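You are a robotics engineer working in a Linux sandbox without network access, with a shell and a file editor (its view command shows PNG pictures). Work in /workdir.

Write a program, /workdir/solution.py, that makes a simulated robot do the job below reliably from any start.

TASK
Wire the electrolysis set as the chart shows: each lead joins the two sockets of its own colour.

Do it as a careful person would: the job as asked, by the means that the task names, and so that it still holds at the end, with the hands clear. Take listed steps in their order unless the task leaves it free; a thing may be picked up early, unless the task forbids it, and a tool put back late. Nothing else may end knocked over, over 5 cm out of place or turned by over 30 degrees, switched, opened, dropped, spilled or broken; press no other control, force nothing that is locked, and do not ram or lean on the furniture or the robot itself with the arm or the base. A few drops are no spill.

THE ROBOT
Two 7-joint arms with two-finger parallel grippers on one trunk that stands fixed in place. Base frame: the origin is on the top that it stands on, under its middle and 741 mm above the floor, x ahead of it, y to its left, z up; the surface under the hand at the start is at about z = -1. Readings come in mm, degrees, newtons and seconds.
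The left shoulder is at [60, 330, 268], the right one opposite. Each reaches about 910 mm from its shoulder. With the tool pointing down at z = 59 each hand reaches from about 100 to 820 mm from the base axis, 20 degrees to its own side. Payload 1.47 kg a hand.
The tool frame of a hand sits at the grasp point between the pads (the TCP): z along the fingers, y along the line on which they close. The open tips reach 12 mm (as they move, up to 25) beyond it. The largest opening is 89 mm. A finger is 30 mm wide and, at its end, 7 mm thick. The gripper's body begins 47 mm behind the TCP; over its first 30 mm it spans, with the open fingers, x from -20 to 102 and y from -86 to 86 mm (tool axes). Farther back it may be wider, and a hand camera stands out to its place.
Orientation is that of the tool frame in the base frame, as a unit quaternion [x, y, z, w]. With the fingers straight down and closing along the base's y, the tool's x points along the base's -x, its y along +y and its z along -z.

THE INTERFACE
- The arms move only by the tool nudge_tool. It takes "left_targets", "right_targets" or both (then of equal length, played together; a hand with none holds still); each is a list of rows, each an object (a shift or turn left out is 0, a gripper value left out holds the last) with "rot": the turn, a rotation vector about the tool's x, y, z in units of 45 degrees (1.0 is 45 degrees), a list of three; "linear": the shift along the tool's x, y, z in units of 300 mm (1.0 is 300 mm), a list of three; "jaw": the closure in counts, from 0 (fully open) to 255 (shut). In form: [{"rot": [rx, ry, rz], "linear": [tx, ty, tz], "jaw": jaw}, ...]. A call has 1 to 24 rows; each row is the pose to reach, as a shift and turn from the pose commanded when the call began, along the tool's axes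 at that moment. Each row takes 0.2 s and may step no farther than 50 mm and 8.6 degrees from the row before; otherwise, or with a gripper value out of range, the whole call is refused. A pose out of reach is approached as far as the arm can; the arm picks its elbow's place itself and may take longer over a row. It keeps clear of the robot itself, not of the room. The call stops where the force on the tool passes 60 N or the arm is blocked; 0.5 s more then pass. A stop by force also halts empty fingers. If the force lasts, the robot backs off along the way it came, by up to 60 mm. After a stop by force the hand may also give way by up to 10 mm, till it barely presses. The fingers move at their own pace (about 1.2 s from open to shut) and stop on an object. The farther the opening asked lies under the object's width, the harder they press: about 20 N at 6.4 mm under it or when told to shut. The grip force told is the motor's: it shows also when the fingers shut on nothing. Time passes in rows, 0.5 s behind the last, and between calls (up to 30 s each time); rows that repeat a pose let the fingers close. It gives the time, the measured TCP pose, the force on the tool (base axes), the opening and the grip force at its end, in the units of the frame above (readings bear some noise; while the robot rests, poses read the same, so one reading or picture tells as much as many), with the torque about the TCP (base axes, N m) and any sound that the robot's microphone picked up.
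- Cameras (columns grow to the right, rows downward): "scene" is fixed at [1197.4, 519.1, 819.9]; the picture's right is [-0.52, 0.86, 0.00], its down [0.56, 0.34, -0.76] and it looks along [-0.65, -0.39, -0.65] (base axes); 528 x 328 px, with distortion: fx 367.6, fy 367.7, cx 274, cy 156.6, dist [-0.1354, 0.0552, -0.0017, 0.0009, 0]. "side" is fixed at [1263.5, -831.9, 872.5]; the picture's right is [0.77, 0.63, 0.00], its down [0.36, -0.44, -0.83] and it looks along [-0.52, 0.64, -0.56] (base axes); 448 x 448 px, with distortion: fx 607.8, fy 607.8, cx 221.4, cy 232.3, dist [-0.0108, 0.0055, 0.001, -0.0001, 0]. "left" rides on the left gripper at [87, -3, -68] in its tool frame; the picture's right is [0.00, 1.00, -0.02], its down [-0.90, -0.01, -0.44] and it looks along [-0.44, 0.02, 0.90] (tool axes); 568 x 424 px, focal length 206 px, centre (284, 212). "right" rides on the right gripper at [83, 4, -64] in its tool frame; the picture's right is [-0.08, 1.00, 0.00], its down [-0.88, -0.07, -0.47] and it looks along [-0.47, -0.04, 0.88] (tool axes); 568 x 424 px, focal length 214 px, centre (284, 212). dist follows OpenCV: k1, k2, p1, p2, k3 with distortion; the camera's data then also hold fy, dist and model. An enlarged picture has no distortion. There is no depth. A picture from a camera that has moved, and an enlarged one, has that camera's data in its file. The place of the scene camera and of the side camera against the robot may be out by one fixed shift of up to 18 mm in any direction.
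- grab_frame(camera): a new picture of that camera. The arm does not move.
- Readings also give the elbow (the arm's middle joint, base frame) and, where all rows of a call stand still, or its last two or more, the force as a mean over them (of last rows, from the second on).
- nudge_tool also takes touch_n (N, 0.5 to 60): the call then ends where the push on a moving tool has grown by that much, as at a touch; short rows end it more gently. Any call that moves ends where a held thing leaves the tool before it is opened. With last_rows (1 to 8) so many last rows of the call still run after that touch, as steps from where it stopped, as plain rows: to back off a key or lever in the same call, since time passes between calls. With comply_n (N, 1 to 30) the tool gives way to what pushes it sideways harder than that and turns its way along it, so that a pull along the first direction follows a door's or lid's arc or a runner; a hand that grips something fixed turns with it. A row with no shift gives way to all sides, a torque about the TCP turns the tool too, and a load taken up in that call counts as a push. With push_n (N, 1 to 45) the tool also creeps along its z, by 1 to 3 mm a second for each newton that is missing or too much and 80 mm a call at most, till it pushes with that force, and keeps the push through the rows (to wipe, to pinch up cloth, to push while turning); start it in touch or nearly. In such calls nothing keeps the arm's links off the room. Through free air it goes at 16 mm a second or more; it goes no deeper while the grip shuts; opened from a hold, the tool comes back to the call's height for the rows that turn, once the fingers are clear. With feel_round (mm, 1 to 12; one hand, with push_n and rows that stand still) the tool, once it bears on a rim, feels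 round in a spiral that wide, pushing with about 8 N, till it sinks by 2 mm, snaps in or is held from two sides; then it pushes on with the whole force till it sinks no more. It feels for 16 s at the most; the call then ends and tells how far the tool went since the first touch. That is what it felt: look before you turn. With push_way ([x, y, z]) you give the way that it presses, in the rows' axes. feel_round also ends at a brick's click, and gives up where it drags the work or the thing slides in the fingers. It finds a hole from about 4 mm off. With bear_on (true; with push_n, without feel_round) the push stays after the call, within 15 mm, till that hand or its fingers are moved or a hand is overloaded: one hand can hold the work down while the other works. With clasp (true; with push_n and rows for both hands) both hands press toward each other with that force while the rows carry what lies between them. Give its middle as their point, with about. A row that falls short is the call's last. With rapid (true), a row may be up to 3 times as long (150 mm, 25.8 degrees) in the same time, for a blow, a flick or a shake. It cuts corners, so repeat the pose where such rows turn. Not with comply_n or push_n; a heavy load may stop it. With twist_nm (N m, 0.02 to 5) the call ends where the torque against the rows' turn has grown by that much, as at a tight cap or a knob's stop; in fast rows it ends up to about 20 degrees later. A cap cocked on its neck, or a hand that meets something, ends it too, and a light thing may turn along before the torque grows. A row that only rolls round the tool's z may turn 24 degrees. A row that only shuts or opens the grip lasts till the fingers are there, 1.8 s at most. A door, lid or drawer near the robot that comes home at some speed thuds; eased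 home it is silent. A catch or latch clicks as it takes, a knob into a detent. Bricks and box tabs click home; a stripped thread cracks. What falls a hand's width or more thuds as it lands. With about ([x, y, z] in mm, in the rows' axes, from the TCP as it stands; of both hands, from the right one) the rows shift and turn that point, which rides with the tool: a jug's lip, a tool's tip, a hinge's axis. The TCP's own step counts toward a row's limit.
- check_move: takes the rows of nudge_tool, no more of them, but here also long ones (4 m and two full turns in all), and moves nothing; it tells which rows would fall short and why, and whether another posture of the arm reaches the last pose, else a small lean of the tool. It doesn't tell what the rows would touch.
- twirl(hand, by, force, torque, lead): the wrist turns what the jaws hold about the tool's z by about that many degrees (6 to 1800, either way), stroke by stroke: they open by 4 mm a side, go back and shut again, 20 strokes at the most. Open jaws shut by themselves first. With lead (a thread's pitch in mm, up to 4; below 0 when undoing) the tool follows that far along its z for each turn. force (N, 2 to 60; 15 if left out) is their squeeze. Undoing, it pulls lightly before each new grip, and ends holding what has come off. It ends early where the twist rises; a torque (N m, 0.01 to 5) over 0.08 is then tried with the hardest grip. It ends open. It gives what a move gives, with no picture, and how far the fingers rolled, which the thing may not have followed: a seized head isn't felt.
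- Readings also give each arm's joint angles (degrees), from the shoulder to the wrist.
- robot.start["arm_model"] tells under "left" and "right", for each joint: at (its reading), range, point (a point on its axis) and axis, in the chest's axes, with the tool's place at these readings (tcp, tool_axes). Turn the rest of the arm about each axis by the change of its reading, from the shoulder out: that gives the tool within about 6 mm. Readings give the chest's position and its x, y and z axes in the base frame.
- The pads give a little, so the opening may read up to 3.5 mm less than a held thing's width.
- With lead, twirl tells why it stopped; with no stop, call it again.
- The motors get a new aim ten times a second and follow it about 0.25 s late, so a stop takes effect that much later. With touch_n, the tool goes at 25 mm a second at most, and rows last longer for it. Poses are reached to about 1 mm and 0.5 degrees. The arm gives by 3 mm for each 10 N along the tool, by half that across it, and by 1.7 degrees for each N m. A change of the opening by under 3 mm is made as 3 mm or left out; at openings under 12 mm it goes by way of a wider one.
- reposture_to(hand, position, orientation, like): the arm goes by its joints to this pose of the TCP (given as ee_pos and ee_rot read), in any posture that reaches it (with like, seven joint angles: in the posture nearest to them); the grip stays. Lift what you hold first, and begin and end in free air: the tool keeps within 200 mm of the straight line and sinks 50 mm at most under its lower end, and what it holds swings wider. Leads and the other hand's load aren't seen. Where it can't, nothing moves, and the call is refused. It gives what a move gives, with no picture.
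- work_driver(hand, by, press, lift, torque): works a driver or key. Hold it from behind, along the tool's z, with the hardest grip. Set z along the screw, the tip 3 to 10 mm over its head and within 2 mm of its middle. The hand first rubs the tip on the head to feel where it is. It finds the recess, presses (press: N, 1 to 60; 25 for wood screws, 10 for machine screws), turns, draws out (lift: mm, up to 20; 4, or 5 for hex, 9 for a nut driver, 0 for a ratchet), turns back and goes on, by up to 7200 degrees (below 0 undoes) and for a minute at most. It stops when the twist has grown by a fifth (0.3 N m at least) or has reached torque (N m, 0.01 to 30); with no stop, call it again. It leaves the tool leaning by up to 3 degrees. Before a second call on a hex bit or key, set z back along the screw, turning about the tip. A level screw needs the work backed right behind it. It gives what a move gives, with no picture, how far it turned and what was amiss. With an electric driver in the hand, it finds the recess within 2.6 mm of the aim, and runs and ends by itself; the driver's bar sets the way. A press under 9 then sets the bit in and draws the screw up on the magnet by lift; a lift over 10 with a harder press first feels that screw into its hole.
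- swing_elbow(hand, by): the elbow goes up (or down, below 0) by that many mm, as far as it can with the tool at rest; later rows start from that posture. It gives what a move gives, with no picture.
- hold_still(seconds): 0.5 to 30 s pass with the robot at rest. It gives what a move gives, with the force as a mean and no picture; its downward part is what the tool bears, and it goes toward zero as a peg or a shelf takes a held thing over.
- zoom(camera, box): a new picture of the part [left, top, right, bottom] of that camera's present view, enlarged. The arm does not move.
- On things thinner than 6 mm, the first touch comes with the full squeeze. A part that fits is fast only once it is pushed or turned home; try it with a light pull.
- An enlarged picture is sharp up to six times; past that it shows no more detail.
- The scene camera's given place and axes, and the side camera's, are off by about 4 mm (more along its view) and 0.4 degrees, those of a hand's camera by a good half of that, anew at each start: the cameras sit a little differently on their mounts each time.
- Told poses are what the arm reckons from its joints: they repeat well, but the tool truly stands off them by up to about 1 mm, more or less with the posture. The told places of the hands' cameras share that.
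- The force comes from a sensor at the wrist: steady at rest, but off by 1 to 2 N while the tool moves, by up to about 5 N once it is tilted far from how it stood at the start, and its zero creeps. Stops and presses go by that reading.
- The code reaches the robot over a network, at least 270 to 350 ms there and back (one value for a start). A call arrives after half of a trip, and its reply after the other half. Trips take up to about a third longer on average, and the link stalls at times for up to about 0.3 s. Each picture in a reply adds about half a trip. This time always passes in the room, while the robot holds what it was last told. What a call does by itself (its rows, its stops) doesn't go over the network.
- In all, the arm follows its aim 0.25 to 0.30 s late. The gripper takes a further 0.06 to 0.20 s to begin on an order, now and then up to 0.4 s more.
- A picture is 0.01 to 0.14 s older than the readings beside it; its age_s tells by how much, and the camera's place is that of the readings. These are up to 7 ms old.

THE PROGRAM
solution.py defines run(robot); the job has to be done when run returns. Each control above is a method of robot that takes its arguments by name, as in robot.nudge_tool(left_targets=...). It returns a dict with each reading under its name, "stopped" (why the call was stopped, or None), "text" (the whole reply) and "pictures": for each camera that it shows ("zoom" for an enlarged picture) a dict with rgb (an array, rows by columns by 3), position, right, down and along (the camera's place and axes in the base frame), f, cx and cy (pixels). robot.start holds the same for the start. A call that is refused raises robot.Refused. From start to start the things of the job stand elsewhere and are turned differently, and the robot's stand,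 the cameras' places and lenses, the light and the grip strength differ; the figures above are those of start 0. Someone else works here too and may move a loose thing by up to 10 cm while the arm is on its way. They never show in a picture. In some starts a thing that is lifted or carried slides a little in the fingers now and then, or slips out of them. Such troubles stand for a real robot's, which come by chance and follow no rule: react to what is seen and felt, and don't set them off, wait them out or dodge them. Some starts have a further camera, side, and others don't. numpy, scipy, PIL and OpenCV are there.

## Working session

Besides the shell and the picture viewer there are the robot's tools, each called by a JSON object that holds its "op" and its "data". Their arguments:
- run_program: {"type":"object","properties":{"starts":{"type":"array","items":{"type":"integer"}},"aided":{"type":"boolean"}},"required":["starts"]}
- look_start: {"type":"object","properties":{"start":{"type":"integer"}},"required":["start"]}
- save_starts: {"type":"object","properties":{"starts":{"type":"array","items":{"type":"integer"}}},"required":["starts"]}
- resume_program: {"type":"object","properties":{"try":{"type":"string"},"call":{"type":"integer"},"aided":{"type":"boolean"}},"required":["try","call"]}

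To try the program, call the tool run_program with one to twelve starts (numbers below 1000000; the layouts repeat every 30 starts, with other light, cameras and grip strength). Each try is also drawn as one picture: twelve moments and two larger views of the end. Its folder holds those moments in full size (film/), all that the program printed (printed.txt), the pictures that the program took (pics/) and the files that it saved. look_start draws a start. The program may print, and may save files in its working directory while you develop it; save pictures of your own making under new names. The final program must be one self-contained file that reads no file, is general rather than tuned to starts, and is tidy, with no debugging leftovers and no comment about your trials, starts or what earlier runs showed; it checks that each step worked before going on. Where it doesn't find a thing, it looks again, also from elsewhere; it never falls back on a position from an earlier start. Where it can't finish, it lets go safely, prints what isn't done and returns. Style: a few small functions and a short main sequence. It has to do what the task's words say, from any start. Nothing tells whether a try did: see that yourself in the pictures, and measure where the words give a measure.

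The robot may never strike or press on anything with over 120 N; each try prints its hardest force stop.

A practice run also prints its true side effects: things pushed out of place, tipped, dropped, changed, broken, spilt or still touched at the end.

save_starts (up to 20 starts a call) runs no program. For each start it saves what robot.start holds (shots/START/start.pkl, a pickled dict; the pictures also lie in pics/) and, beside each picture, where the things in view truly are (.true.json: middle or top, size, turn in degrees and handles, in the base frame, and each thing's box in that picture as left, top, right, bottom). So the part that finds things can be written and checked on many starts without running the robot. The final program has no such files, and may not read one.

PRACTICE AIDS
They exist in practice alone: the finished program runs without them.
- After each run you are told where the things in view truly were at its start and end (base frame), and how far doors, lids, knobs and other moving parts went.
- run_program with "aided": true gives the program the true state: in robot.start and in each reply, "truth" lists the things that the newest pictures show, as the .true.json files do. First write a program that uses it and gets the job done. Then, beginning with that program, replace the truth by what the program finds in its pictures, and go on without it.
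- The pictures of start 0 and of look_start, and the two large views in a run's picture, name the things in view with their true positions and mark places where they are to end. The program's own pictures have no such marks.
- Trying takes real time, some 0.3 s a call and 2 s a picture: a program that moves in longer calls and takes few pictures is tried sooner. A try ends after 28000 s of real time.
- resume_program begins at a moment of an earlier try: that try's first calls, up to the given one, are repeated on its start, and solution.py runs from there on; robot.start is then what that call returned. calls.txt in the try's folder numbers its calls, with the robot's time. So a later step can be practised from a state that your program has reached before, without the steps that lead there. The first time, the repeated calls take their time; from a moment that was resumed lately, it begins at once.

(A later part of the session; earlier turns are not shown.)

{"op": "run_program", "data": {"starts": [44,48,52,54,59,69,40,41]}}

```text
start 44: the program ran to its end; ended at 850 s after 421 calls; force stops 0; side effects: none; picture: runs/029_start44/film.png
truly, at the start (base frame, mm): red lead middle [671.0, 230.0, -5.0]; red plug middle [640.0, 119.0, -3.0], turned 157.0 degrees; red plug middle [598.0, 162.0, -3.0], turned -31.0 degrees; yellow lead middle [679.0, -294.0, -6.0]; yellow plug middle [633.0, -410.0, -2.0], turned -44.0 degrees; yellow plug middle [627.0, -374.0, -2.0], turned -26.0 degrees; blue lead middle [507.0, -266.0, -4.0]; blue plug middle [479.0, -375.0, -2.0], turned 126.0 degrees; blue plug middle [497.0, -350.0, -2.0], turned -164.0 degrees; black lead middle [611.0, 324.0, -6.0]; black plug middle [594.0, 206.0, -2.0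], turned -31.0 degrees; black plug middle [542.0, 259.0, -2.0], turned 172.0 degrees; battery block middle [403.0, -126.0, 31.0], turned 92.0 degrees; foot switch middle [406.0, -233.0, 31.0], turned 92.0 degrees; hand electrode middle [391.0, 204.0, 36.0], turned 92.0 degrees; electrolysis unit middle [397.0, 39.0, 41.0], turned 92.0 degrees
truly, at the end (base frame, mm): red lead middle [521.0, 193.0, 13.0]; red plug middle [447.0, 64.0, 32.0], turned 96.0 degrees; red plug middle [442.0, 314.0, 32.0], turned -92.0 degrees; yellow lead middle [535.0, -107.0, 21.0]; yellow plug middle [455.0, -232.0, 32.0], turned -89.0 degrees; yellow plug middle [442.0, 19.0, 32.0], turned -86.0 degrees; blue lead middle [533.0, 157.0, 14.0]; blue plug middle [447.0, 109.0, 32.0], turned 89.0 degrees; blue plug middle [445.0, 206.0, 32.0], turned 84.0 degrees; black lead middle [518.0, -118.0, 24.0]; black plug middle [459.0, -124.0, 32.0], turned 86.0 degrees; black plug middle [454.0, -26.0, 32.0], turned 165.0 degrees; foot switch middle [404.0, -233.0, 31.0], turned 92.0 degrees; hand electrode middle [388.0, 204.0, 36.0], turned 92.0 degrees; needle dock middle [385.0, 312.0, 58.0], turned 92.0 degrees; battery block middle [399.0, -126.0, 31.0], turned 92.0 degrees
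All four leads are plugged in.

start 48: the program ran to its end; ended at 1056 s after 536 calls; force stops 0; side effects: none; picture: runs/029_start48/film.png
truly, at the start (base frame, mm): red lead middle [537.0, 172.0, -2.0]; red plug middle [580.0, 73.0, 2.0], turned -169.0 degrees; red plug middle [539.0, 66.0, 2.0], turned 8.0 degrees; yellow lead middle [758.0, -344.0, -13.0]; yellow plug middle [703.0, -442.0, 3.0], turned 139.0 degrees; yellow plug middle [679.0, -421.0, 2.0], turned 141.0 degrees; blue lead middle [615.0, -336.0, -1.0]; blue plug middle [605.0, -460.0, 2.0], turned 166.0 degrees; blue plug middle [519.0, -390.0, 2.0], turned -44.0 degrees; black lead middle [640.0, 237.0, -2.0]; black plug middle [608.0, 155.0, 2.0], turned 141.0 degrees; black plug middle [579.0, 141.0, 2.0], turned 174.0 degrees; hand electrode middle [375.0, 130.0, 43.0], turned 99.0 degrees; needle dock middle [358.0, 233.0, 66.0], turned 99.0 degrees; electrolysis unit middle [402.0, -30.0, 48.0], turned 99.0 degrees; wiring chart middle [191.0, -31.0, 124.0], turned 102.0 degrees
truly, at the end (base frame, mm): red lead middle [509.0, 120.0, 20.0]; red plug middle [448.0, -12.0, 38.0], turned 101.0 degrees; red plug middle [415.0, 236.0, 38.0], turned -89.0 degrees; yellow lead middle [563.0, -160.0, 16.0]; yellow plug middle [495.0, -286.0, 38.0], turned 100.0 degrees; yellow plug middle [450.0, -60.0, 38.0], turned -83.0 degrees; blue lead middle [536.0, 101.0, 17.0]; blue plug middle [442.0, 35.0, 38.0], turned 100.0 degrees; blue plug middle [433.0, 139.0, 38.0], turned -87.0 degrees; black lead middle [480.0, -89.0, 40.0]; black plug middle [463.0, -107.0, 38.0], turned -156.0 degrees; black plug middle [487.0, -180.0, 38.0], turned 103.0 degrees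; foot switch middle [443.0, -294.0, 37.0], turned 99.0 degrees; battery block middle [424.0, -191.0, 37.0], turned 99.0 degrees; needle dock middle [354.0, 230.0, 66.0], turned 96.0 degrees; hand electrode middle [373.0, 129.0, 43.0], turned 99.0 degrees
Not plugged home at both ends: yellow

start 52: the program ran to its end; ended at 818 s after 404 calls; force stops 0; side effects: none; picture: runs/029_start52/film.png
truly, at the start (base frame, mm): red lead middle [591.0, 375.0, -4.0]; red plug middle [656.0, 281.0, -1.0], turned -163.0 degrees; red plug middle [551.0, 261.0, -1.0], turned -3.0 degrees; yellow lead middle [688.0, -225.0, -5.0]; yellow plug middle [683.0, -354.0, -1.0], turned -26.0 degrees; yellow plug middle [630.0, -310.0, -1.0], turned -26.0 degrees; blue lead middle [562.0, -207.0, -4.0]; blue plug middle [557.0, -311.0, -1.0], turned 169.0 degrees; blue plug middle [539.0, -308.0, -1.0], turned -7.0 degrees; black lead middle [647.0, 247.0, -4.0]; black plug middle [643.0, 134.0, -1.0], turned -26.0 degrees; black plug middle [548.0, 185.0, -1.0], turned -55.0 degrees; hand electrode middle [397.0, 193.0, 40.0], turned 93.0 degrees; battery block middle [412.0, -142.0, 34.0], turned 93.0 degrees; needle dock middle [392.0, 302.0, 63.0], turned 93.0 degrees; electrolysis unit middle [404.0, 25.0, 45.0], turned 93.0 degrees
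truly, at the end (base frame, mm): red lead middle [531.0, 181.0, 14.0]; red plug middle [462.0, 49.0, 35.0], turned 95.0 degrees; red plug middle [451.0, 304.0, 35.0], turned -93.0 degrees; yellow lead middle [549.0, -121.0, 21.0]; yellow plug middle [467.0, -248.0, 35.0], turned -91.0 degrees; yellow plug middle [453.0, 1.0, 35.0], turned -91.0 degrees; blue lead middle [531.0, 167.0, 24.0]; blue plug middle [461.0, 96.0, 35.0], turned 108.0 degrees; blue plug middle [454.0, 196.0, 36.0], turned -87.0 degrees; black lead middle [537.0, -126.0, 20.0]; black plug middle [474.0, -141.0, 36.0], turned 92.0 degrees; black plug middle [464.0, -47.0, 35.0], turned 101.0 degrees; foot switch middle [414.0, -251.0, 35.0], turned 93.0 degrees; hand electrode middle [393.0, 193.0, 40.0], turned 93.0 degrees; needle dock middle [391.0, 302.0, 63.0], turned 93.0 degrees; battery block middle [410.0, -143.0, 34.0], turned 92.0 degrees
All four leads are plugged in.

start 54: the program ran to its end; ended at 1266 s after 613 calls; force stops 0; side effects: none; picture: runs/029_start54/film.png
truly, at the start (base frame, mm): red lead middle [612.0, 216.0, 1.0]; red plug middle [575.0, 115.0, 4.0], turned 147.0 degrees; red plug middle [559.0, 133.0, 4.0], turned -19.0 degrees; yellow lead middle [704.0, -258.0, 0.0]; yellow plug middle [723.0, -368.0, 4.0], turned -170.0 degrees; yellow plug middle [674.0, -371.0, 4.0], turned 165.0 degrees; blue lead middle [522.0, -294.0, 1.0]; blue plug middle [577.0, -385.0, 4.0], turned -155.0 degrees; blue plug middle [519.0, -404.0, 4.0], turned 15.0 degrees; black lead middle [567.0, 314.0, 0.0]; black plug middle [565.0, 210.0, 4.0], turned -146.0 degrees; black plug middle [526.0, 218.0, 4.0], turned -54.0 degrees; hand electrode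 middle [396.0, 174.0, 44.0], turned 92.0 degrees; battery block middle [406.0, -142.0, 38.0], turned 92.0 degrees; electrolysis unit middle [401.0, 16.0, 49.0], turned 92.0 degrees; foot switch middle [409.0, -244.0, 38.0], turned 92.0 degrees
truly, at the end (base frame, mm): red lead middle [533.0, 165.0, 35.0]; red plug middle [458.0, 42.0, 39.0], turned 96.0 degrees; red plug middle [450.0, 279.0, 39.0], turned -97.0 degrees; yellow lead middle [647.0, -242.0, 14.0]; yellow plug middle [773.0, -274.0, -93.0], turned 129.0 degrees; yellow plug middle [459.0, -243.0, 39.0], turned 93.0 degrees; blue lead middle [556.0, 127.0, 19.0]; blue plug middle [457.0, 88.0, 39.0], turned 92.0 degrees; blue plug middle [455.0, 176.0, 39.0], turned -91.0 degrees; black lead middle [564.0, -95.0, 18.0]; black plug middle [465.0, -142.0, 39.0], turned 101.0 degrees; black plug middle [464.0, -51.0, 39.0], turned -118.0 degrees; foot switch middle [408.0, -244.0, 38.0], turned 92.0 degrees; hand electrode middle [396.0, 174.0, 44.0], turned 92.0 degrees; needle dock middle [391.0, 277.0, 67.0], turned 92.0 degrees; battery block middle [404.0, -143.0, 38.0], turned 91.0 degrees
Not plugged home at both ends: yellow

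start 59: the program ran to its end; ended at 877 s after 409 calls; force stops 0; side effects: none; picture: runs/029_start59/film.png
truly, at the start (base frame, mm): red lead middle [763.0, 272.0, -25.0]; red plug middle [688.0, 197.0, 3.0], turned 137.0 degrees; red plug middle [673.0, 243.0, 1.0], turned 125.0 degrees; yellow lead middle [659.0, -245.0, -3.0]; yellow plug middle [640.0, -351.0, 1.0], turned 146.0 degrees; yellow plug middle [568.0, -335.0, 1.0], turned 149.0 degrees; blue lead middle [515.0, -186.0, -2.0]; blue plug middle [561.0, -275.0, 1.0], turned -169.0 degrees; blue plug middle [520.0, -300.0, 1.0], turned 14.0 degrees; black lead middle [566.0, 391.0, -3.0]; black plug middle [585.0, 288.0, 1.0], turned -118.0 degrees; black plug middle [545.0, 288.0, 1.0], turned -57.0 degrees; battery block middle [379.0, -55.0, 36.0], turned 86.0 degrees; foot switch middle [371.0, -155.0, 36.0], turned 86.0 degrees; electrolysis unit middle [390.0, 100.0, 46.0], turned 86.0 degrees; hand electrode middle [402.0, 255.0, 41.0], turned 86.0 degrees
truly, at the end (base frame, mm): red lead middle [540.0, 231.0, 15.0]; red plug middle [449.0, 120.0, 37.0], turned 89.0 degrees; red plug middle [468.0, 351.0, 37.0], turned 90.0 degrees; yellow lead middle [520.0, -50.0, 17.0]; yellow plug middle [422.0, -159.0, 37.0], turned 103.0 degrees; yellow plug middle [438.0, 74.0, 37.0], turned -97.0 degrees; blue lead middle [548.0, 205.0, 21.0]; blue plug middle [460.0, 251.0, 37.0], turned 88.0 degrees; blue plug middle [452.0, 167.0, 37.0], turned -94.0 degrees; black lead middle [541.0, -23.0, 15.0]; black plug middle [439.0, -59.0, 37.0], turned 99.0 degrees; black plug middle [444.0, 26.0, 37.0], turned -111.0 degrees; hand electrode middle [400.0, 256.0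, 41.0], turned 86.0 degrees; needle dock middle [408.0, 356.0, 64.0], turned 86.0 degrees; electrolysis unit middle [387.0, 101.0, 46.0], turned 86.0 degrees; foot switch middle [370.0, -155.0, 36.0], turned 86.0 degrees
All four leads are plugged in.

start 69: the program ran to its end; ended at 1001 s after 468 calls; force stops 0; side effects: none; picture: runs/029_start69/film.png
truly, at the start (base frame, mm): red lead middle [588.0, 202.0, 0.0]; red plug middle [641.0, 122.0, -1.0], turned -180.0 degrees; red plug middle [585.0, 100.0, -1.0], turned 22.0 degrees; yellow lead middle [548.0, -307.0, -3.0]; yellow plug middle [611.0, -417.0, -1.0], turned -157.0 degrees; yellow plug middle [550.0, -413.0, -1.0], turned -179.0 degrees; blue lead middle [486.0, -304.0, -4.0]; blue plug middle [522.0, -404.0, -1.0], turned -170.0 degrees; blue plug middle [481.0, -410.0, -1.0], turned 7.0 degrees; black lead middle [580.0, 323.0, -5.0]; black plug middle [577.0, 221.0, -1.0], turned 128.0 degrees; black plug middle [541.0, 223.0, -1.0], turned -102.0 degrees; electrolysis unit middle [402.0, 3.0, 44.0], turned 85.0 degrees; battery block middle [388.0, -164.0, 33.0], turned 85.0 degrees; hand electrode middle [417.0, 170.0, 39.0], turned 85.0 degrees; foot switch middle [378.0, -272.0, 34.0], turned 85.0 degrees
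truly, at the end (base frame, mm): red lead middle [522.0, 142.0, 23.0]; red plug middle [461.0, 20.0, 35.0], turned -97.0 degrees; red plug middle [481.0, 273.0, 35.0], turned -98.0 degrees; yellow lead middle [520.0, -160.0, 13.0]; yellow plug middle [425.0, -277.0, 35.0], turned 86.0 degrees; yellow plug middle [448.0, -26.0, 35.0], turned -93.0 degrees; blue lead middle [556.0, 112.0, 16.0]; blue plug middle [473.0, 166.0, 35.0], turned 98.0 degrees; blue plug middle [465.0, 67.0, 35.0], turned -99.0 degrees; black lead middle [502.0, -135.0, 24.0]; black plug middle [446.0, -169.0, 35.0], turned -100.0 degrees; black plug middle [454.0, -74.0, 35.0], turned -101.0 degrees; needle dock middle [422.0, 279.0, 62.0], turned 85.0 degrees; hand electrode middle [414.0, 171.0, 39.0], turned 85.0 degrees; foot switch middle [373.0, -272.0, 34.0], turned 85.0 degrees; battery block middle [384.0, -164.0, 33.0], turned 85.0 degrees
All four leads are plugged in.

start 40: the program ran to its end; ended at 886 s after 432 calls; force stops 0; side effects: none; picture: runs/029_start40/film.png
truly, at the start (base frame, mm): red lead middle [594.0, 241.0, 2.0]; red plug middle [639.0, 153.0, 5.0], turned 172.0 degrees; red plug middle [605.0, 133.0, 5.0], turned 20.0 degrees; yellow lead middle [694.0, -344.0, 0.0]; yellow plug middle [679.0, -455.0, 5.0], turned 152.0 degrees; yellow plug middle [626.0, -443.0, 5.0], turned 160.0 degrees; blue lead middle [556.0, -282.0, 2.0]; blue plug middle [568.0, -394.0, 5.0], turned 176.0 degrees; blue plug middle [507.0, -377.0, 5.0], turned -15.0 degrees; black lead middle [697.0, 153.0, 1.0]; black plug middle [676.0, 46.0, 5.0], turned -25.0 degrees; black plug middle [616.0, 84.0, 5.0], turned -97.0 degrees; hand electrode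 middle [397.0, 131.0, 45.0], turned 90.0 degrees; battery block middle [400.0, -196.0, 39.0], turned 90.0 degrees; needle dock middle [396.0, 237.0, 68.0], turned 90.0 degrees; electrolysis unit middle [399.0, -32.0, 50.0], turned 90.0 degrees
truly, at the end (base frame, mm): red lead middle [525.0, 122.0, 22.0]; red plug middle [452.0, -10.0, 41.0], turned 90.0 degrees; red plug middle [450.0, 236.0, 41.0], turned -92.0 degrees; yellow lead middle [534.0, -180.0, 23.0]; yellow plug middle [447.0, -302.0, 41.0], turned 92.0 degrees; yellow plug middle [444.0, -57.0, 41.0], turned -90.0 degrees; blue lead middle [553.0, 85.0, 20.0]; blue plug middle [453.0, 37.0, 41.0], turned 91.0 degrees; blue plug middle [453.0, 132.0, 41.0], turned -94.0 degrees; black lead middle [539.0, -131.0, 20.0]; black plug middle [454.0, -105.0, 41.0], turned 94.0 degrees; black plug middle [458.0, -196.0, 40.0], turned -136.0 degrees; foot switch middle [395.0, -302.0, 40.0], turned 90.0 degrees; needle dock middle [390.0, 237.0, 68.0], turned 89.0 degrees; battery block middle [395.0, -196.0, 39.0], turned 90.0 degrees; hand electrode middle [392.0, 132.0, 45.0], turned 90.0 degrees
All four leads are plugged in.

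start 41: the program ran to its end; ended at 860 s after 418 calls; force stops 0; side effects: none; picture: runs/029_start41/film.png
truly, at the start (base frame, mm): red lead middle [650.0, 284.0, -5.0]; red plug middle [685.0, 179.0, -3.0], turned 7.0 degrees; red plug middle [618.0, 180.0, -3.0], turned -8.0 degrees; yellow lead middle [739.0, -244.0, -8.0]; yellow plug middle [722.0, -358.0, -3.0], turned 146.0 degrees; yellow plug middle [670.0, -337.0, -3.0], turned 160.0 degrees; blue lead middle [629.0, -236.0, -3.0]; blue plug middle [585.0, -305.0, -3.0], turned 139.0 degrees; blue plug middle [644.0, -347.0, -3.0], turned -166.0 degrees; black lead middle [583.0, 350.0, -7.0]; black plug middle [600.0, 245.0, -3.0], turned -10.0 degrees; black plug middle [542.0, 250.0, -3.0], turned -45.0 degrees; wiring chart middle [242.0, 48.0, 116.0], turned 88.0 degrees; hand electrode middle [444.0, 210.0, 37.0], turned 93.0 degrees; needle dock middle [439.0, 312.0, 60.0], turned 93.0 degrees; electrolysis unit middle [453.0, 51.0, 42.0], turned 93.0 degrees
truly, at the end (base frame, mm): red lead middle [582.0, 201.0, 13.0]; red plug middle [505.0, 79.0, 33.0], turned -131.0 degrees; red plug middle [496.0, 315.0, 33.0], turned -90.0 degrees; yellow lead middle [596.0, -82.0, 11.0]; yellow plug middle [516.0, -208.0, 33.0], turned 96.0 degrees; yellow plug middle [500.0, 31.0, 33.0], turned -88.0 degrees; blue lead middle [602.0, 176.0, 13.0]; blue plug middle [502.0, 125.0, 33.0], turned 97.0 degrees; blue plug middle [500.0, 213.0, 33.0], turned -92.0 degrees; black lead middle [593.0, -14.0, 28.0]; black plug middle [519.0, -104.0, 33.0], turned 94.0 degrees; black plug middle [513.0, -15.0, 32.0], turned -117.0 degrees; hand electrode middle [439.0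, 210.0, 37.0], turned 93.0 degrees; foot switch middle [464.0, -211.0, 32.0], turned 93.0 degrees; needle dock middle [436.0, 312.0, 60.0], turned 93.0 degrees; electrolysis unit middle [447.0, 51.0, 42.0], turned 94.0 degrees
All four leads are plugged in.
```

```bash
cd /workdir && ls && python3 sm.py '029*' | head -150
```

```text
__pycache__
base.py
dev.py
ed.py
grid.py
kin.py
lg.sh
mk.sh
mont.py
mp.py
pics
runs
shots
sm.py
smoke.py
solution.py
src
src_v4
src_v5
start0
sv.py
t1.py
t10.py
t11.py
t12.py
t13.py
t14.py
t15.py
t16.py
t17.py
t2.py
t3.py
t4.py
t5.py
t6.py
t7.py
t8.py
t9.py
tr.py
util.py
v
== 029_start40 9 steps
61 bla r1 (615,81) gap0 w14 held(-20,20,1) P(2mm,11N) e(1.1,0.3) P(10mm,16N,S) e(1.2,-0.1)
171 DRAW bla r (664,-16) gap0 w3
205 bla r2 (688,-90) gap0 w14 held(-22,19,0) P(-0mm,14N) e(0.8,0.8) P(9mm,18N,S) e(1.3,0.0)
781 yel r3 (576,-175) gap0 w14 held(-20,20,0) P(1mm,15N) e(0.7,-0.5) P(29mm,18N,S) e(1.0,-0.1)
== 029_start41 10 steps
== 029_start44 9 steps
401 blu r5 (481,-375) [land -24 0 shift 9 shift 8 shift 7] gap0 w13 held(-16,20,-5 s1.7) [T: the blue plug sat badly in the fingers]
656 yel r0 (640,-405) [land 48 0 shift -4] gap0 w13 held(-22,20,1) P(30mm,6N,S) e(0.4,0.6)
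== 029_start48 14 steps
545 blu l6 (538,198) gap4 w15 [>> left [527. 168. 74. -10. 7. -0.] stopped in row 9 (left hand): the force on the tool changed by as much as ] [>> left [549. 184. 60. -17. 3. 0.] stopped in row 3 (left hand): the force on the tool changed b
585 blu l6 (526,185) [land 56 4 shift -6 shift -2] gap4 w14 [>> left [523. 161. 77. -1. 8. 0.] stopped in row 9 (left hand): the force on the tool changed by as much as wa] [>> left [545. 181. 60. -9. 3. 0.] stopped in row 4 (left hand): th
630 DRAW blu l (585,139) gap0 w3
840 yel r3 (572,-151) gap4 w14 [>> right [ 576. -137. 62. -36. 2. -0.] stopped in row 4 (right hand): the force on the tool changed by as much] [T: a lead caught on something or slipped out of the fingers]
880 yel r3 (566,-142) [>> right [ 575. -148. 26. -44. 0. -0.] stopped in row 2 (right hand): the held thing left the tool; the comman] gap4 w14 [T: a lead caught on something or slipped out of the fingers]
920 yel r3 (555,-148) gap0 w14 [covered 4.32] held(-21,20,-1) P(33mm,39N) e(4.2,0.2) [boot 7.1] P(32mm,46N) e(14.0,-1.3)
== 029_start52 9 steps
394 blu r5 (555,-310) [land 0 14 land 36 0 shift -6 shift -1] gap0 w14 held(-18,20,0) P(15mm,11N,S) e(-0.2,0.7)
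501 blu r6 (594,-152) relay [land 0 14 land 32 8 land -52 4 lost] gap4 w2 [T: the blue plug could not be gripped]
== 029_start54 26 steps
224 red l7 (561,128) [land 0 13 land 32 0 shift -5 shift -1] gap0 w14 held(-20,20,0) P(15mm,9N,S) e(0.0,0.5)
500 blu l6 (575,128) gap0 w13 [covered 2.63] held(-22,20,1) P(15mm,8N,S) e(-0.2,0.2)
688 DRAW yel r (714,-204) gap0 w3
717 DRAW yel r (716,-228) gap0 w3
748 DRAW yel r (716,-246) gap0 w3
778 DRAW yel r (718,-254) gap0 w3
807 DRAW yel r (716,-258) gap0 w3
838 DRAW yel r (718,-251) gap0 w3
868 DRAW yel r (718,-254) gap0 w3
899 DRAW yel r (716,-258) gap0 w3
929 DRAW yel r (718,-249) gap0 w3 [plugged 1.0 1.0 1.0 0.0 1.0 1.0 1.0 1.0]
960 DRAW yel r (718,-254) gap0 w2
991 DRAW yel r (716,-256) gap0 w3
1021 DRAW yel r (718,-249) gap0 w3
1050 DRAW yel r (716,-254) gap0 w3
1081 DRAW yel r (716,-256) gap0 w3
1110 DRAW yel r (716,-249) gap0 w3
1141 DRAW yel r (716,-254) gap0 w3
1172 DRAW yel r (718,-256) gap0 w3
1203 DRAW yel r (716,-259) gap0 w2
1233 DRAW yel r (716,-249) gap0 w3 [plugged 1.0 1.0 1.0 0.0 1.0 1.0 1.0 1.0]
== 029_start59 10 steps
750 yel l3 (556,-58) [land 36 1 shift -7 shift -7 shift -8] gap1 w7 [T: the yellow plug could not be gripped]
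== 029_start69 13 steps
562 blu r6 (526,-234) relay gap4 w13 [>> right [ 546. -102. 58. 36. 0. 0.] stopped in row 9 (right hand): the force on the tool changed by as much a] [T: a lead caught on something or slipped out of the fingers]
598 blu l6 (511,-116) [land 48 0 lost] gap0 w4 [T: the blue plug could not be gripped]
638 blu l6 (495,-134) [land 56 0 lost] gap0 w4 [T: the blue plug could not be gripped]
676 DRAW blu r (534,-102) gap0 w3
```

```bash
cd /workdir && cat src/a_core.py src/c_bench.py
```

```text
import contextlib
import itertools

import cv2
import numpy as np
from scipy import ndimage
from scipy.optimize import least_squares
from scipy.spatial.transform import Rotation

UP = np.array([0.0, 0.0, 1.0])
PAD_FRONT, PAD_END = 14.2, 11.2
FINGER_END, OPEN_FINGER_END, SCREWS = 25.2, 12.6, 2.6
DISC_RADIUS, SOCKET_HEIGHT, DEVICE_DEPTH = 11.0, 41.9, 94.0
CELL = 1.25
REACH, HIGH_REACH, HANG = 700.0, 625.0, 345.0
POSTURE = [10, -7, 0, 112, 0, 66, 10]
LOOKOUTS = [(0, 0), (0, 70), (-30, -70)]
STEPS = 10
LIMIT = 1500
PIN = {"black": 10.0, "red": 14.0, "blue": 14.0, "yellow": 30.0}
ENTERED = {"black": 3.5, "red": 6.0, "blue": 6.0, "yellow": 10.0}
PIN_RADIUS = {"black": 2.5, "red": 1.5, "blue": 1.5, "yellow": 2.9}


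class Trouble(Exception):
    """A step did not work out."""


def wrap(degrees):
    return (degrees + 180.0) % 360.0 - 180.0


def heading(degrees):
    """Level unit vector at this angle from the base's x."""
    return np.array([np.cos(np.radians(degrees)), np.sin(np.radians(degrees)), 0.0])


def apart(places, other):
    """Distance seen from above."""
    return np.linalg.norm((places - other)[..., :2], axis=-1)


def at_height(eye, place, height):
    """The point at this height on the line of sight to a place."""
    return eye + (place - eye) * (height - eye[2]) / (place[2] - eye[2])


def pose(place, yaw, pitch=0.0, roll=0.0):
    """Tool pose. At zero angles the fingers point down and the hand's camera is on the +x side."""
    return np.array([*place, yaw, pitch, roll], float)


def shifted(p, by):
    return p + [*by, 0, 0, 0]


def axes(p):
    return Rotation.from_euler("ZYX", [p[3], p[4], p[5] + 180.0], degrees=True)


class Picture:
    """A hand camera's picture with its place (eye) and axes (columns: right, down, along)."""

    def __init__(self, data, cast=1.0):
        self.rgb = (np.asarray(data["rgb"]) / cast).astype(np.float32)
        self.f, self.centre = data["f"], np.array([data["cx"], data["cy"]])
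        self.size = np.array(self.rgb.shape[1::-1])
        self.eye = np.array(data["position"], float)
        self.frame = np.array([data["right"], data["down"], data["along"]]).T

    def project(self, points):
        seen = (np.asarray(points) - self.eye) @ self.frame
        return self.centre + self.f * seen[..., :2] / np.maximum(seen[..., 2:], 1.0)

    def sample(self, points, image=None):
        """The image's values at a grid of points in space; NaN outside the picture."""
        at = (self.project(points) - 0.5).astype(np.float32)
        return cv2.remap(self.rgb if image is None else image, at, None, cv2.INTER_LINEAR, borderValue=[np.nan] * 3)

    def in_tool_frame(self, p):
        inward = axes(p).inv()
        self.eye, self.frame = inward.apply(self.eye - p[:3]), inward.as_matrix() @ self.frame
        return self


class Hand:
    """One arm with its gripper and camera; aim is the pose that it was last told."""

    def __init__(self, robot, name):
        self.robot, self.name, self.snapped = robot, name, False
        self.side = 1 if name == "left" else -1
        self.shoulder = np.array([60.0, 330.0 * self.side, 268.0])
        self.aim = pose([0, 0, 0], self.side * robot.start[name + "_joint angles"][6])
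        self.read(robot.start)
        self.aim = self.pose.copy()
        self.lens = robot.start["pictures"].get(name) or robot.grab_frame(camera=name)["pictures"][name]
        mount = Picture(self.lens).in_tool_frame(self.pose)
        self.eye, self.frame = mount.eye, mount.frame
        self.eye_error, self.cast, self.table = np.zeros(3), np.ones(3), None

    def read(self, reply):
        self.reply = reply
        yaw, pitch, roll = Rotation.from_quat(reply[self.name + "_ee_rot"]).as_euler("ZYX", degrees=True)
        self.pose = pose(reply[self.name + "_ee_pos"], self.aim[3] + wrap(yaw - self.aim[3]), pitch, wrap(roll - 180))
        self.force = np.array(reply[self.name + "_force"], float)
        self.width, self.joints = reply[self.name + "_grip_width"], reply[self.name + "_joint angles"]
        self.snapped |= "snap" in reply["text"].partition("heard")[2]

    def path(self, stations, step):
        """Poses, one for each row, on straight lines through the stations."""
        poses, last = [], self.aim
        for station in stations:
            way = station - last
            count = int(np.ceil(max(1, np.linalg.norm(way[:3]) / step, np.linalg.norm(way[3:]) / 8)))
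            poses += [last + way * k / count for k in range(1, count + 1)]
            last = station
        return poses

    def rows(self, poses, width):
        inward = axes(self.aim).inv()
        jaw = {} if width is None else {"jaw": int(round(255 * (1 - width / 89.0)))}
        return [{"linear": (inward.apply(p[:3] - self.aim[:3]) / 300).tolist(),
                 "rot": ((inward * axes(p)).as_rotvec(degrees=True) / 45).tolist(), **jaw} for p in poses]

    def arrive(self, reply, aim):
        self.aim = aim.copy()
        self.read(reply)
        if reply["stopped"] or f"{self.name} hand out of reach" in reply["text"]:
            self.aim = self.pose.copy()

    def move(self, *stations, **options):
        return travel({self: stations}, **options)

    def go(self, *stations, **options):
        """A move through free air, which has to get to its end."""
        self.move(*stations, **options)
        if np.abs(self.pose - stations[-1]).max() > 12:
            raise Trouble(f"the {self.name} hand did not get to its place")
        self.aim = (self.aim + self.pose) / 2

    def grip(self, width):
        self.move(self.aim, self.aim, width=width)

    def straighten(self):
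        """Undoes the twist that the upper arm gathers from move to move; the tool stays in its place."""
        if abs(self.joints[2]) > 14:
            goal = {"position": self.aim[:3].tolist(), "orientation": axes(self.aim).as_quat().tolist()}
            with contextlib.suppress(self.robot.Refused):
                self.arrive(self.robot.reposture_to(hand=self.name, like=POSTURE, **goal), self.aim)

    def look(self, at, times):
        """An enlarged picture of the part of the view round a point."""
        turn, view = axes(self.pose), Picture(self.lens)
        view.eye, view.frame = self.pose[:3] + turn.apply(self.eye), turn.as_matrix() @ self.frame
        half = view.size / times / 2
        middle = np.clip(view.project(at), half, view.size - half)
        box = [int(round(v)) for v in (*(middle - half), *(middle + half))]
        view = Picture(self.robot.zoom(camera=self.name, box=box)["pictures"]["zoom"], self.cast)
        view.eye += turn.apply(self.eye_error)
        return view

    def reaches(self, places):
        return apart(places, self.shoulder) < REACH

    def within(self, p, reach):
        """The pose, drawn toward the shoulder if it lies farther from it than this."""
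        outward = (p[:3] - self.shoulder) * [1, 1, 0]
        return shifted(p, outward * min(0, reach / np.linalg.norm(outward) - 1))


def travel(routes, step=45.0, width=None, **options):
    """Takes each hand through its stations, all at the same time; False if that was stopped."""
    paths = {hand: hand.path(stations, step) for hand, stations in routes.items()}
    length = max(map(len, paths.values()), default=0)
    for first in range(0, length, 20):
        parts = {hand: (path + path[-1:] * (length - len(path)))[first:first + 20] for hand, path in paths.items()}
        rows = {hand.name + "_targets": hand.rows(part, width) for hand, part in parts.items()}
        reply = next(iter(routes)).robot.nudge_tool(**rows, **options)
        for hand, part in parts.items():
            hand.arrive(reply, part[-1])
        if reply["stopped"]:
            return False
    return True


class Socket:
    def __init__(self, colour, place, yaw):
        self.colour, self.place, self.yaw = colour, place, yaw
        self.radius, self.wired, self.home = DISC_RADIUS, False, False

    def at(self, out=0.0, left=0.0, up=0.0):
        return self.place + out * heading(self.yaw) + left * heading(self.yaw + 90) + up * UP


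def best_two(rated):
    chosen = []
    for score, place in sorted(rated, key=lambda item: -item[0]):
        if score > 0.1 and all(apart(place, other) > 50 for other in chosen):
            chosen.append(place)
    if len(chosen) < 2:
        raise Trouble("not all sockets were found")
    return chosen[:2]


class Bench:
    """The two hands and what they know of the table."""

    def __init__(self, robot):
        self.hands = [Hand(robot, "left"), Hand(robot, "right")]
        self.table, self.sockets = -5.0, []

    def other(self, hand):
        return self.hands[hand is self.hands[0]]

    def pair(self, colour, wired):
        """Those of a colour's sockets that are wired, or those that are not."""
        return [socket for socket in self.sockets if socket.colour == colour and socket.wired == wired]

    def withdraw(self, hands, shift=(0, 0)):
        """Lifts the hands and takes them to where they overlook the table."""
        goals = {h: [pose([535 + shift[0], 260 * h.side - 30 + shift[1], 310], 0, -8)] for h in hands}
        travel({h: [h.within(shifted(h.aim, (190 - h.aim[2]) * UP), REACH - 25)] for h in hands if h.aim[2] < 180})
        if travel(goals, width=89):
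            for hand in hands:
                hand.straighten()

    def make_room(self, hand, place):
        """Takes the idle hand out of the way of this one."""
        idle = self.other(hand)
        lack = 290 - (idle.aim[1] - place[1]) * idle.side
        if lack > 0:
            idle.move(shifted(idle.aim, [0, (lack + 20) * idle.side, 0]))

    def survey(self, shift=(0, 0)):
        """Maps the table from above with both hands' cameras."""
        self.withdraw(self.hands, shift)
        if min(hand.pose[2] for hand in self.hands) < 290:
            raise Trouble("a hand did not get to where it overlooks the table")
        self.points = patch(np.array([590, -20, self.table + 7]), 230, 640, CELL)
        self.views, maps = [], []
        for hand in self.hands:
            self.views.append(hand.look(hand.pose[:3] + [165, 0, -310], 1.3))
            seen = self.views[-1].sample(self.points)
            cast = np.nanmedian(seen / (seen.mean(-1, keepdims=True) + 0.1), (0, 1))
            hand.cast = hand.cast * cast
            maps.append(seen / cast / np.nanmedian(seen) * 160)
        left = np.isnan(maps[1]) | (np.isfinite(maps[0]) & (self.points[..., 1:2] > shift[1] - 30))
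        self.map = np.nan_to_num(np.where(left, *maps))
        smooth = cv2.medianBlur(self.map.astype(np.float32), 3)
        bare = (smooth.min(-1) > 85) & (smooth.min(-1) > 0.85 * smooth.max(-1))
        self.room = inner_distance(bare)
        self.inside = inner_distance(hull(self.room > 15)) + 15 * hull(self.room > 15)

    def lead(self, colour):
        return lead_map(self.map, colour, ground_light(self.map, CELL))

    def clearance(self, places, ends=38):
        """How far places lie outside the row of devices, seen from above."""
        first, last = self.sockets[0].place, self.sockets[-1].place
        along = (last - first) / np.linalg.norm(last - first)
        beyond = np.abs((places - (first + last) / 2) @ along) - apart(last, first) / 2 - ends
        return np.maximum((places - first) @ np.cross(along, UP), beyond)

    def free_spot(self, hands, near, room, allowed=True):
        """A bare place on the table that these hands reach."""
        merit = np.minimum(self.room, room) - 0.1 * apart(self.points, near) + 200 * allowed
        merit += sum(1000 * hand.reaches(self.points + [25, 0, 0]) for hand in hands)
        return np.array([*self.points.reshape(-1, 3)[merit.argmax(), :2], self.table])

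    def calibrate(self, near):
        """Finds each camera's true place from the pads, and the table's height by touch."""
        for hand in self.hands:
            spot, yaw = self.free_spot([hand], near, 100), 70 * hand.side
            self.make_room(hand, spot)
            hand.go(pose(spot + 170 * UP, yaw), pose(spot + 35 * UP, yaw), width=89)
            view = hand.look(hand.pose[:3] - 12 * UP, 2).in_tool_frame(hand.pose)
            error = eye_from_pads(view, hand.width) - view.eye
            if np.linalg.norm(error) > 15:
                raise Trouble("the pads were not seen clearly")
            hand.eye_error = hand.eye_error + error
            if hand.move(pose(spot - 10 * UP, yaw), step=3, touch_n=3):
                raise Trouble("the table was not felt")
            self.table = hand.table = hand.pose[2] - OPEN_FINGER_END
            log('calibrated', error, self.table)
            self.withdraw([hand])

    def find_sockets(self, x):
        """The two sockets of each colour, seen from this far ahead. They lie in one row."""
        seen = {colour: [] for colour in PIN}
        for ys in ((280, -90), (90, -280)):
            travel({hand: [pose([x, y, self.table + 200], 0, 12)] for hand, y in zip(self.hands, ys)})
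            for hand, y in zip(self.hands, ys):
                near = np.array([465, y, self.table + SOCKET_HEIGHT])
                view = hand.look(near, 2)
                for colour in PIN:
                    seen[colour] += spot_sockets(view, colour, near, 0, 130, 190)
        row = np.array(best_two(seen["yellow"]) + best_two(seen["blue"]))
        line, sockets = np.polyfit(row[:, 1], row[:, 0], 1), []
        for colour in PIN:
            rated = [(score - 0.005 * abs(p[0] - np.polyval(line, p[1])), p) for score, p in seen[colour]]
            sockets += [Socket(colour, p, -np.degrees(np.arctan(line[0]))) for p in best_two(rated)]
        self.sockets = sorted(sockets, key=lambda socket: socket.place[1])
        log('sockets', *[f'{s.colour[:3]}{s.place[:2].round()}' for s in self.sockets])

    def measure(self, hand, socket):
        """Measures a socket closely from two sides. Its size tells its height more surely than the two views do."""
        views, places = [], []
        self.make_room(hand, socket.place)
        way_in = [pose(socket.at(70, 50 * hand.side, 130), socket.yaw, 15)]
        for left in (50 * hand.side, -50 * hand.side):
            hand.go(*way_in, pose(socket.at(60, left, 50), socket.yaw, 18), width=0)
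            way_in = []
            views.append(hand.look(socket.place, 3.5))
            found = spot_sockets(views[-1], socket.colour, socket.place, socket.yaw, 30, 30)
            if not found or found[0][0] < 0.12:
                self.seek(hand, socket)
                raise Trouble(f"a {socket.colour} socket was not in its place")
            places.append(found[0][1])
        place, socket.yaw, socket.radius, miss = fit_socket(views, places, socket.yaw)
        rise = np.clip(0.75 * (hand.table + SOCKET_HEIGHT * socket.radius / DISC_RADIUS - place[2]), -2, 2)
        socket.place = at_height((views[0].eye + views[1].eye) / 2, place, place[2] + rise)
        log('socket', socket.place, socket.yaw, socket.radius, miss, found[0][0], rise)

    def seek(self, hand, socket):
        """Looks from farther off for a socket that has moved."""
        hand.move(pose(socket.at(110, 0, 160), socket.yaw, 12))
        others = np.array([s.place for s in self.sockets if s is not socket])
        found = spot_sockets(hand.look(socket.place, 1.8), socket.colour, socket.place, socket.yaw, 110, 110)
        rated = [(score - 0.001 * apart(p, socket.place), p) for score, p in found if apart(others, p).min() > 30]
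        if rated:
            socket.place = max(rated, key=lambda item: item[0])[1]
```

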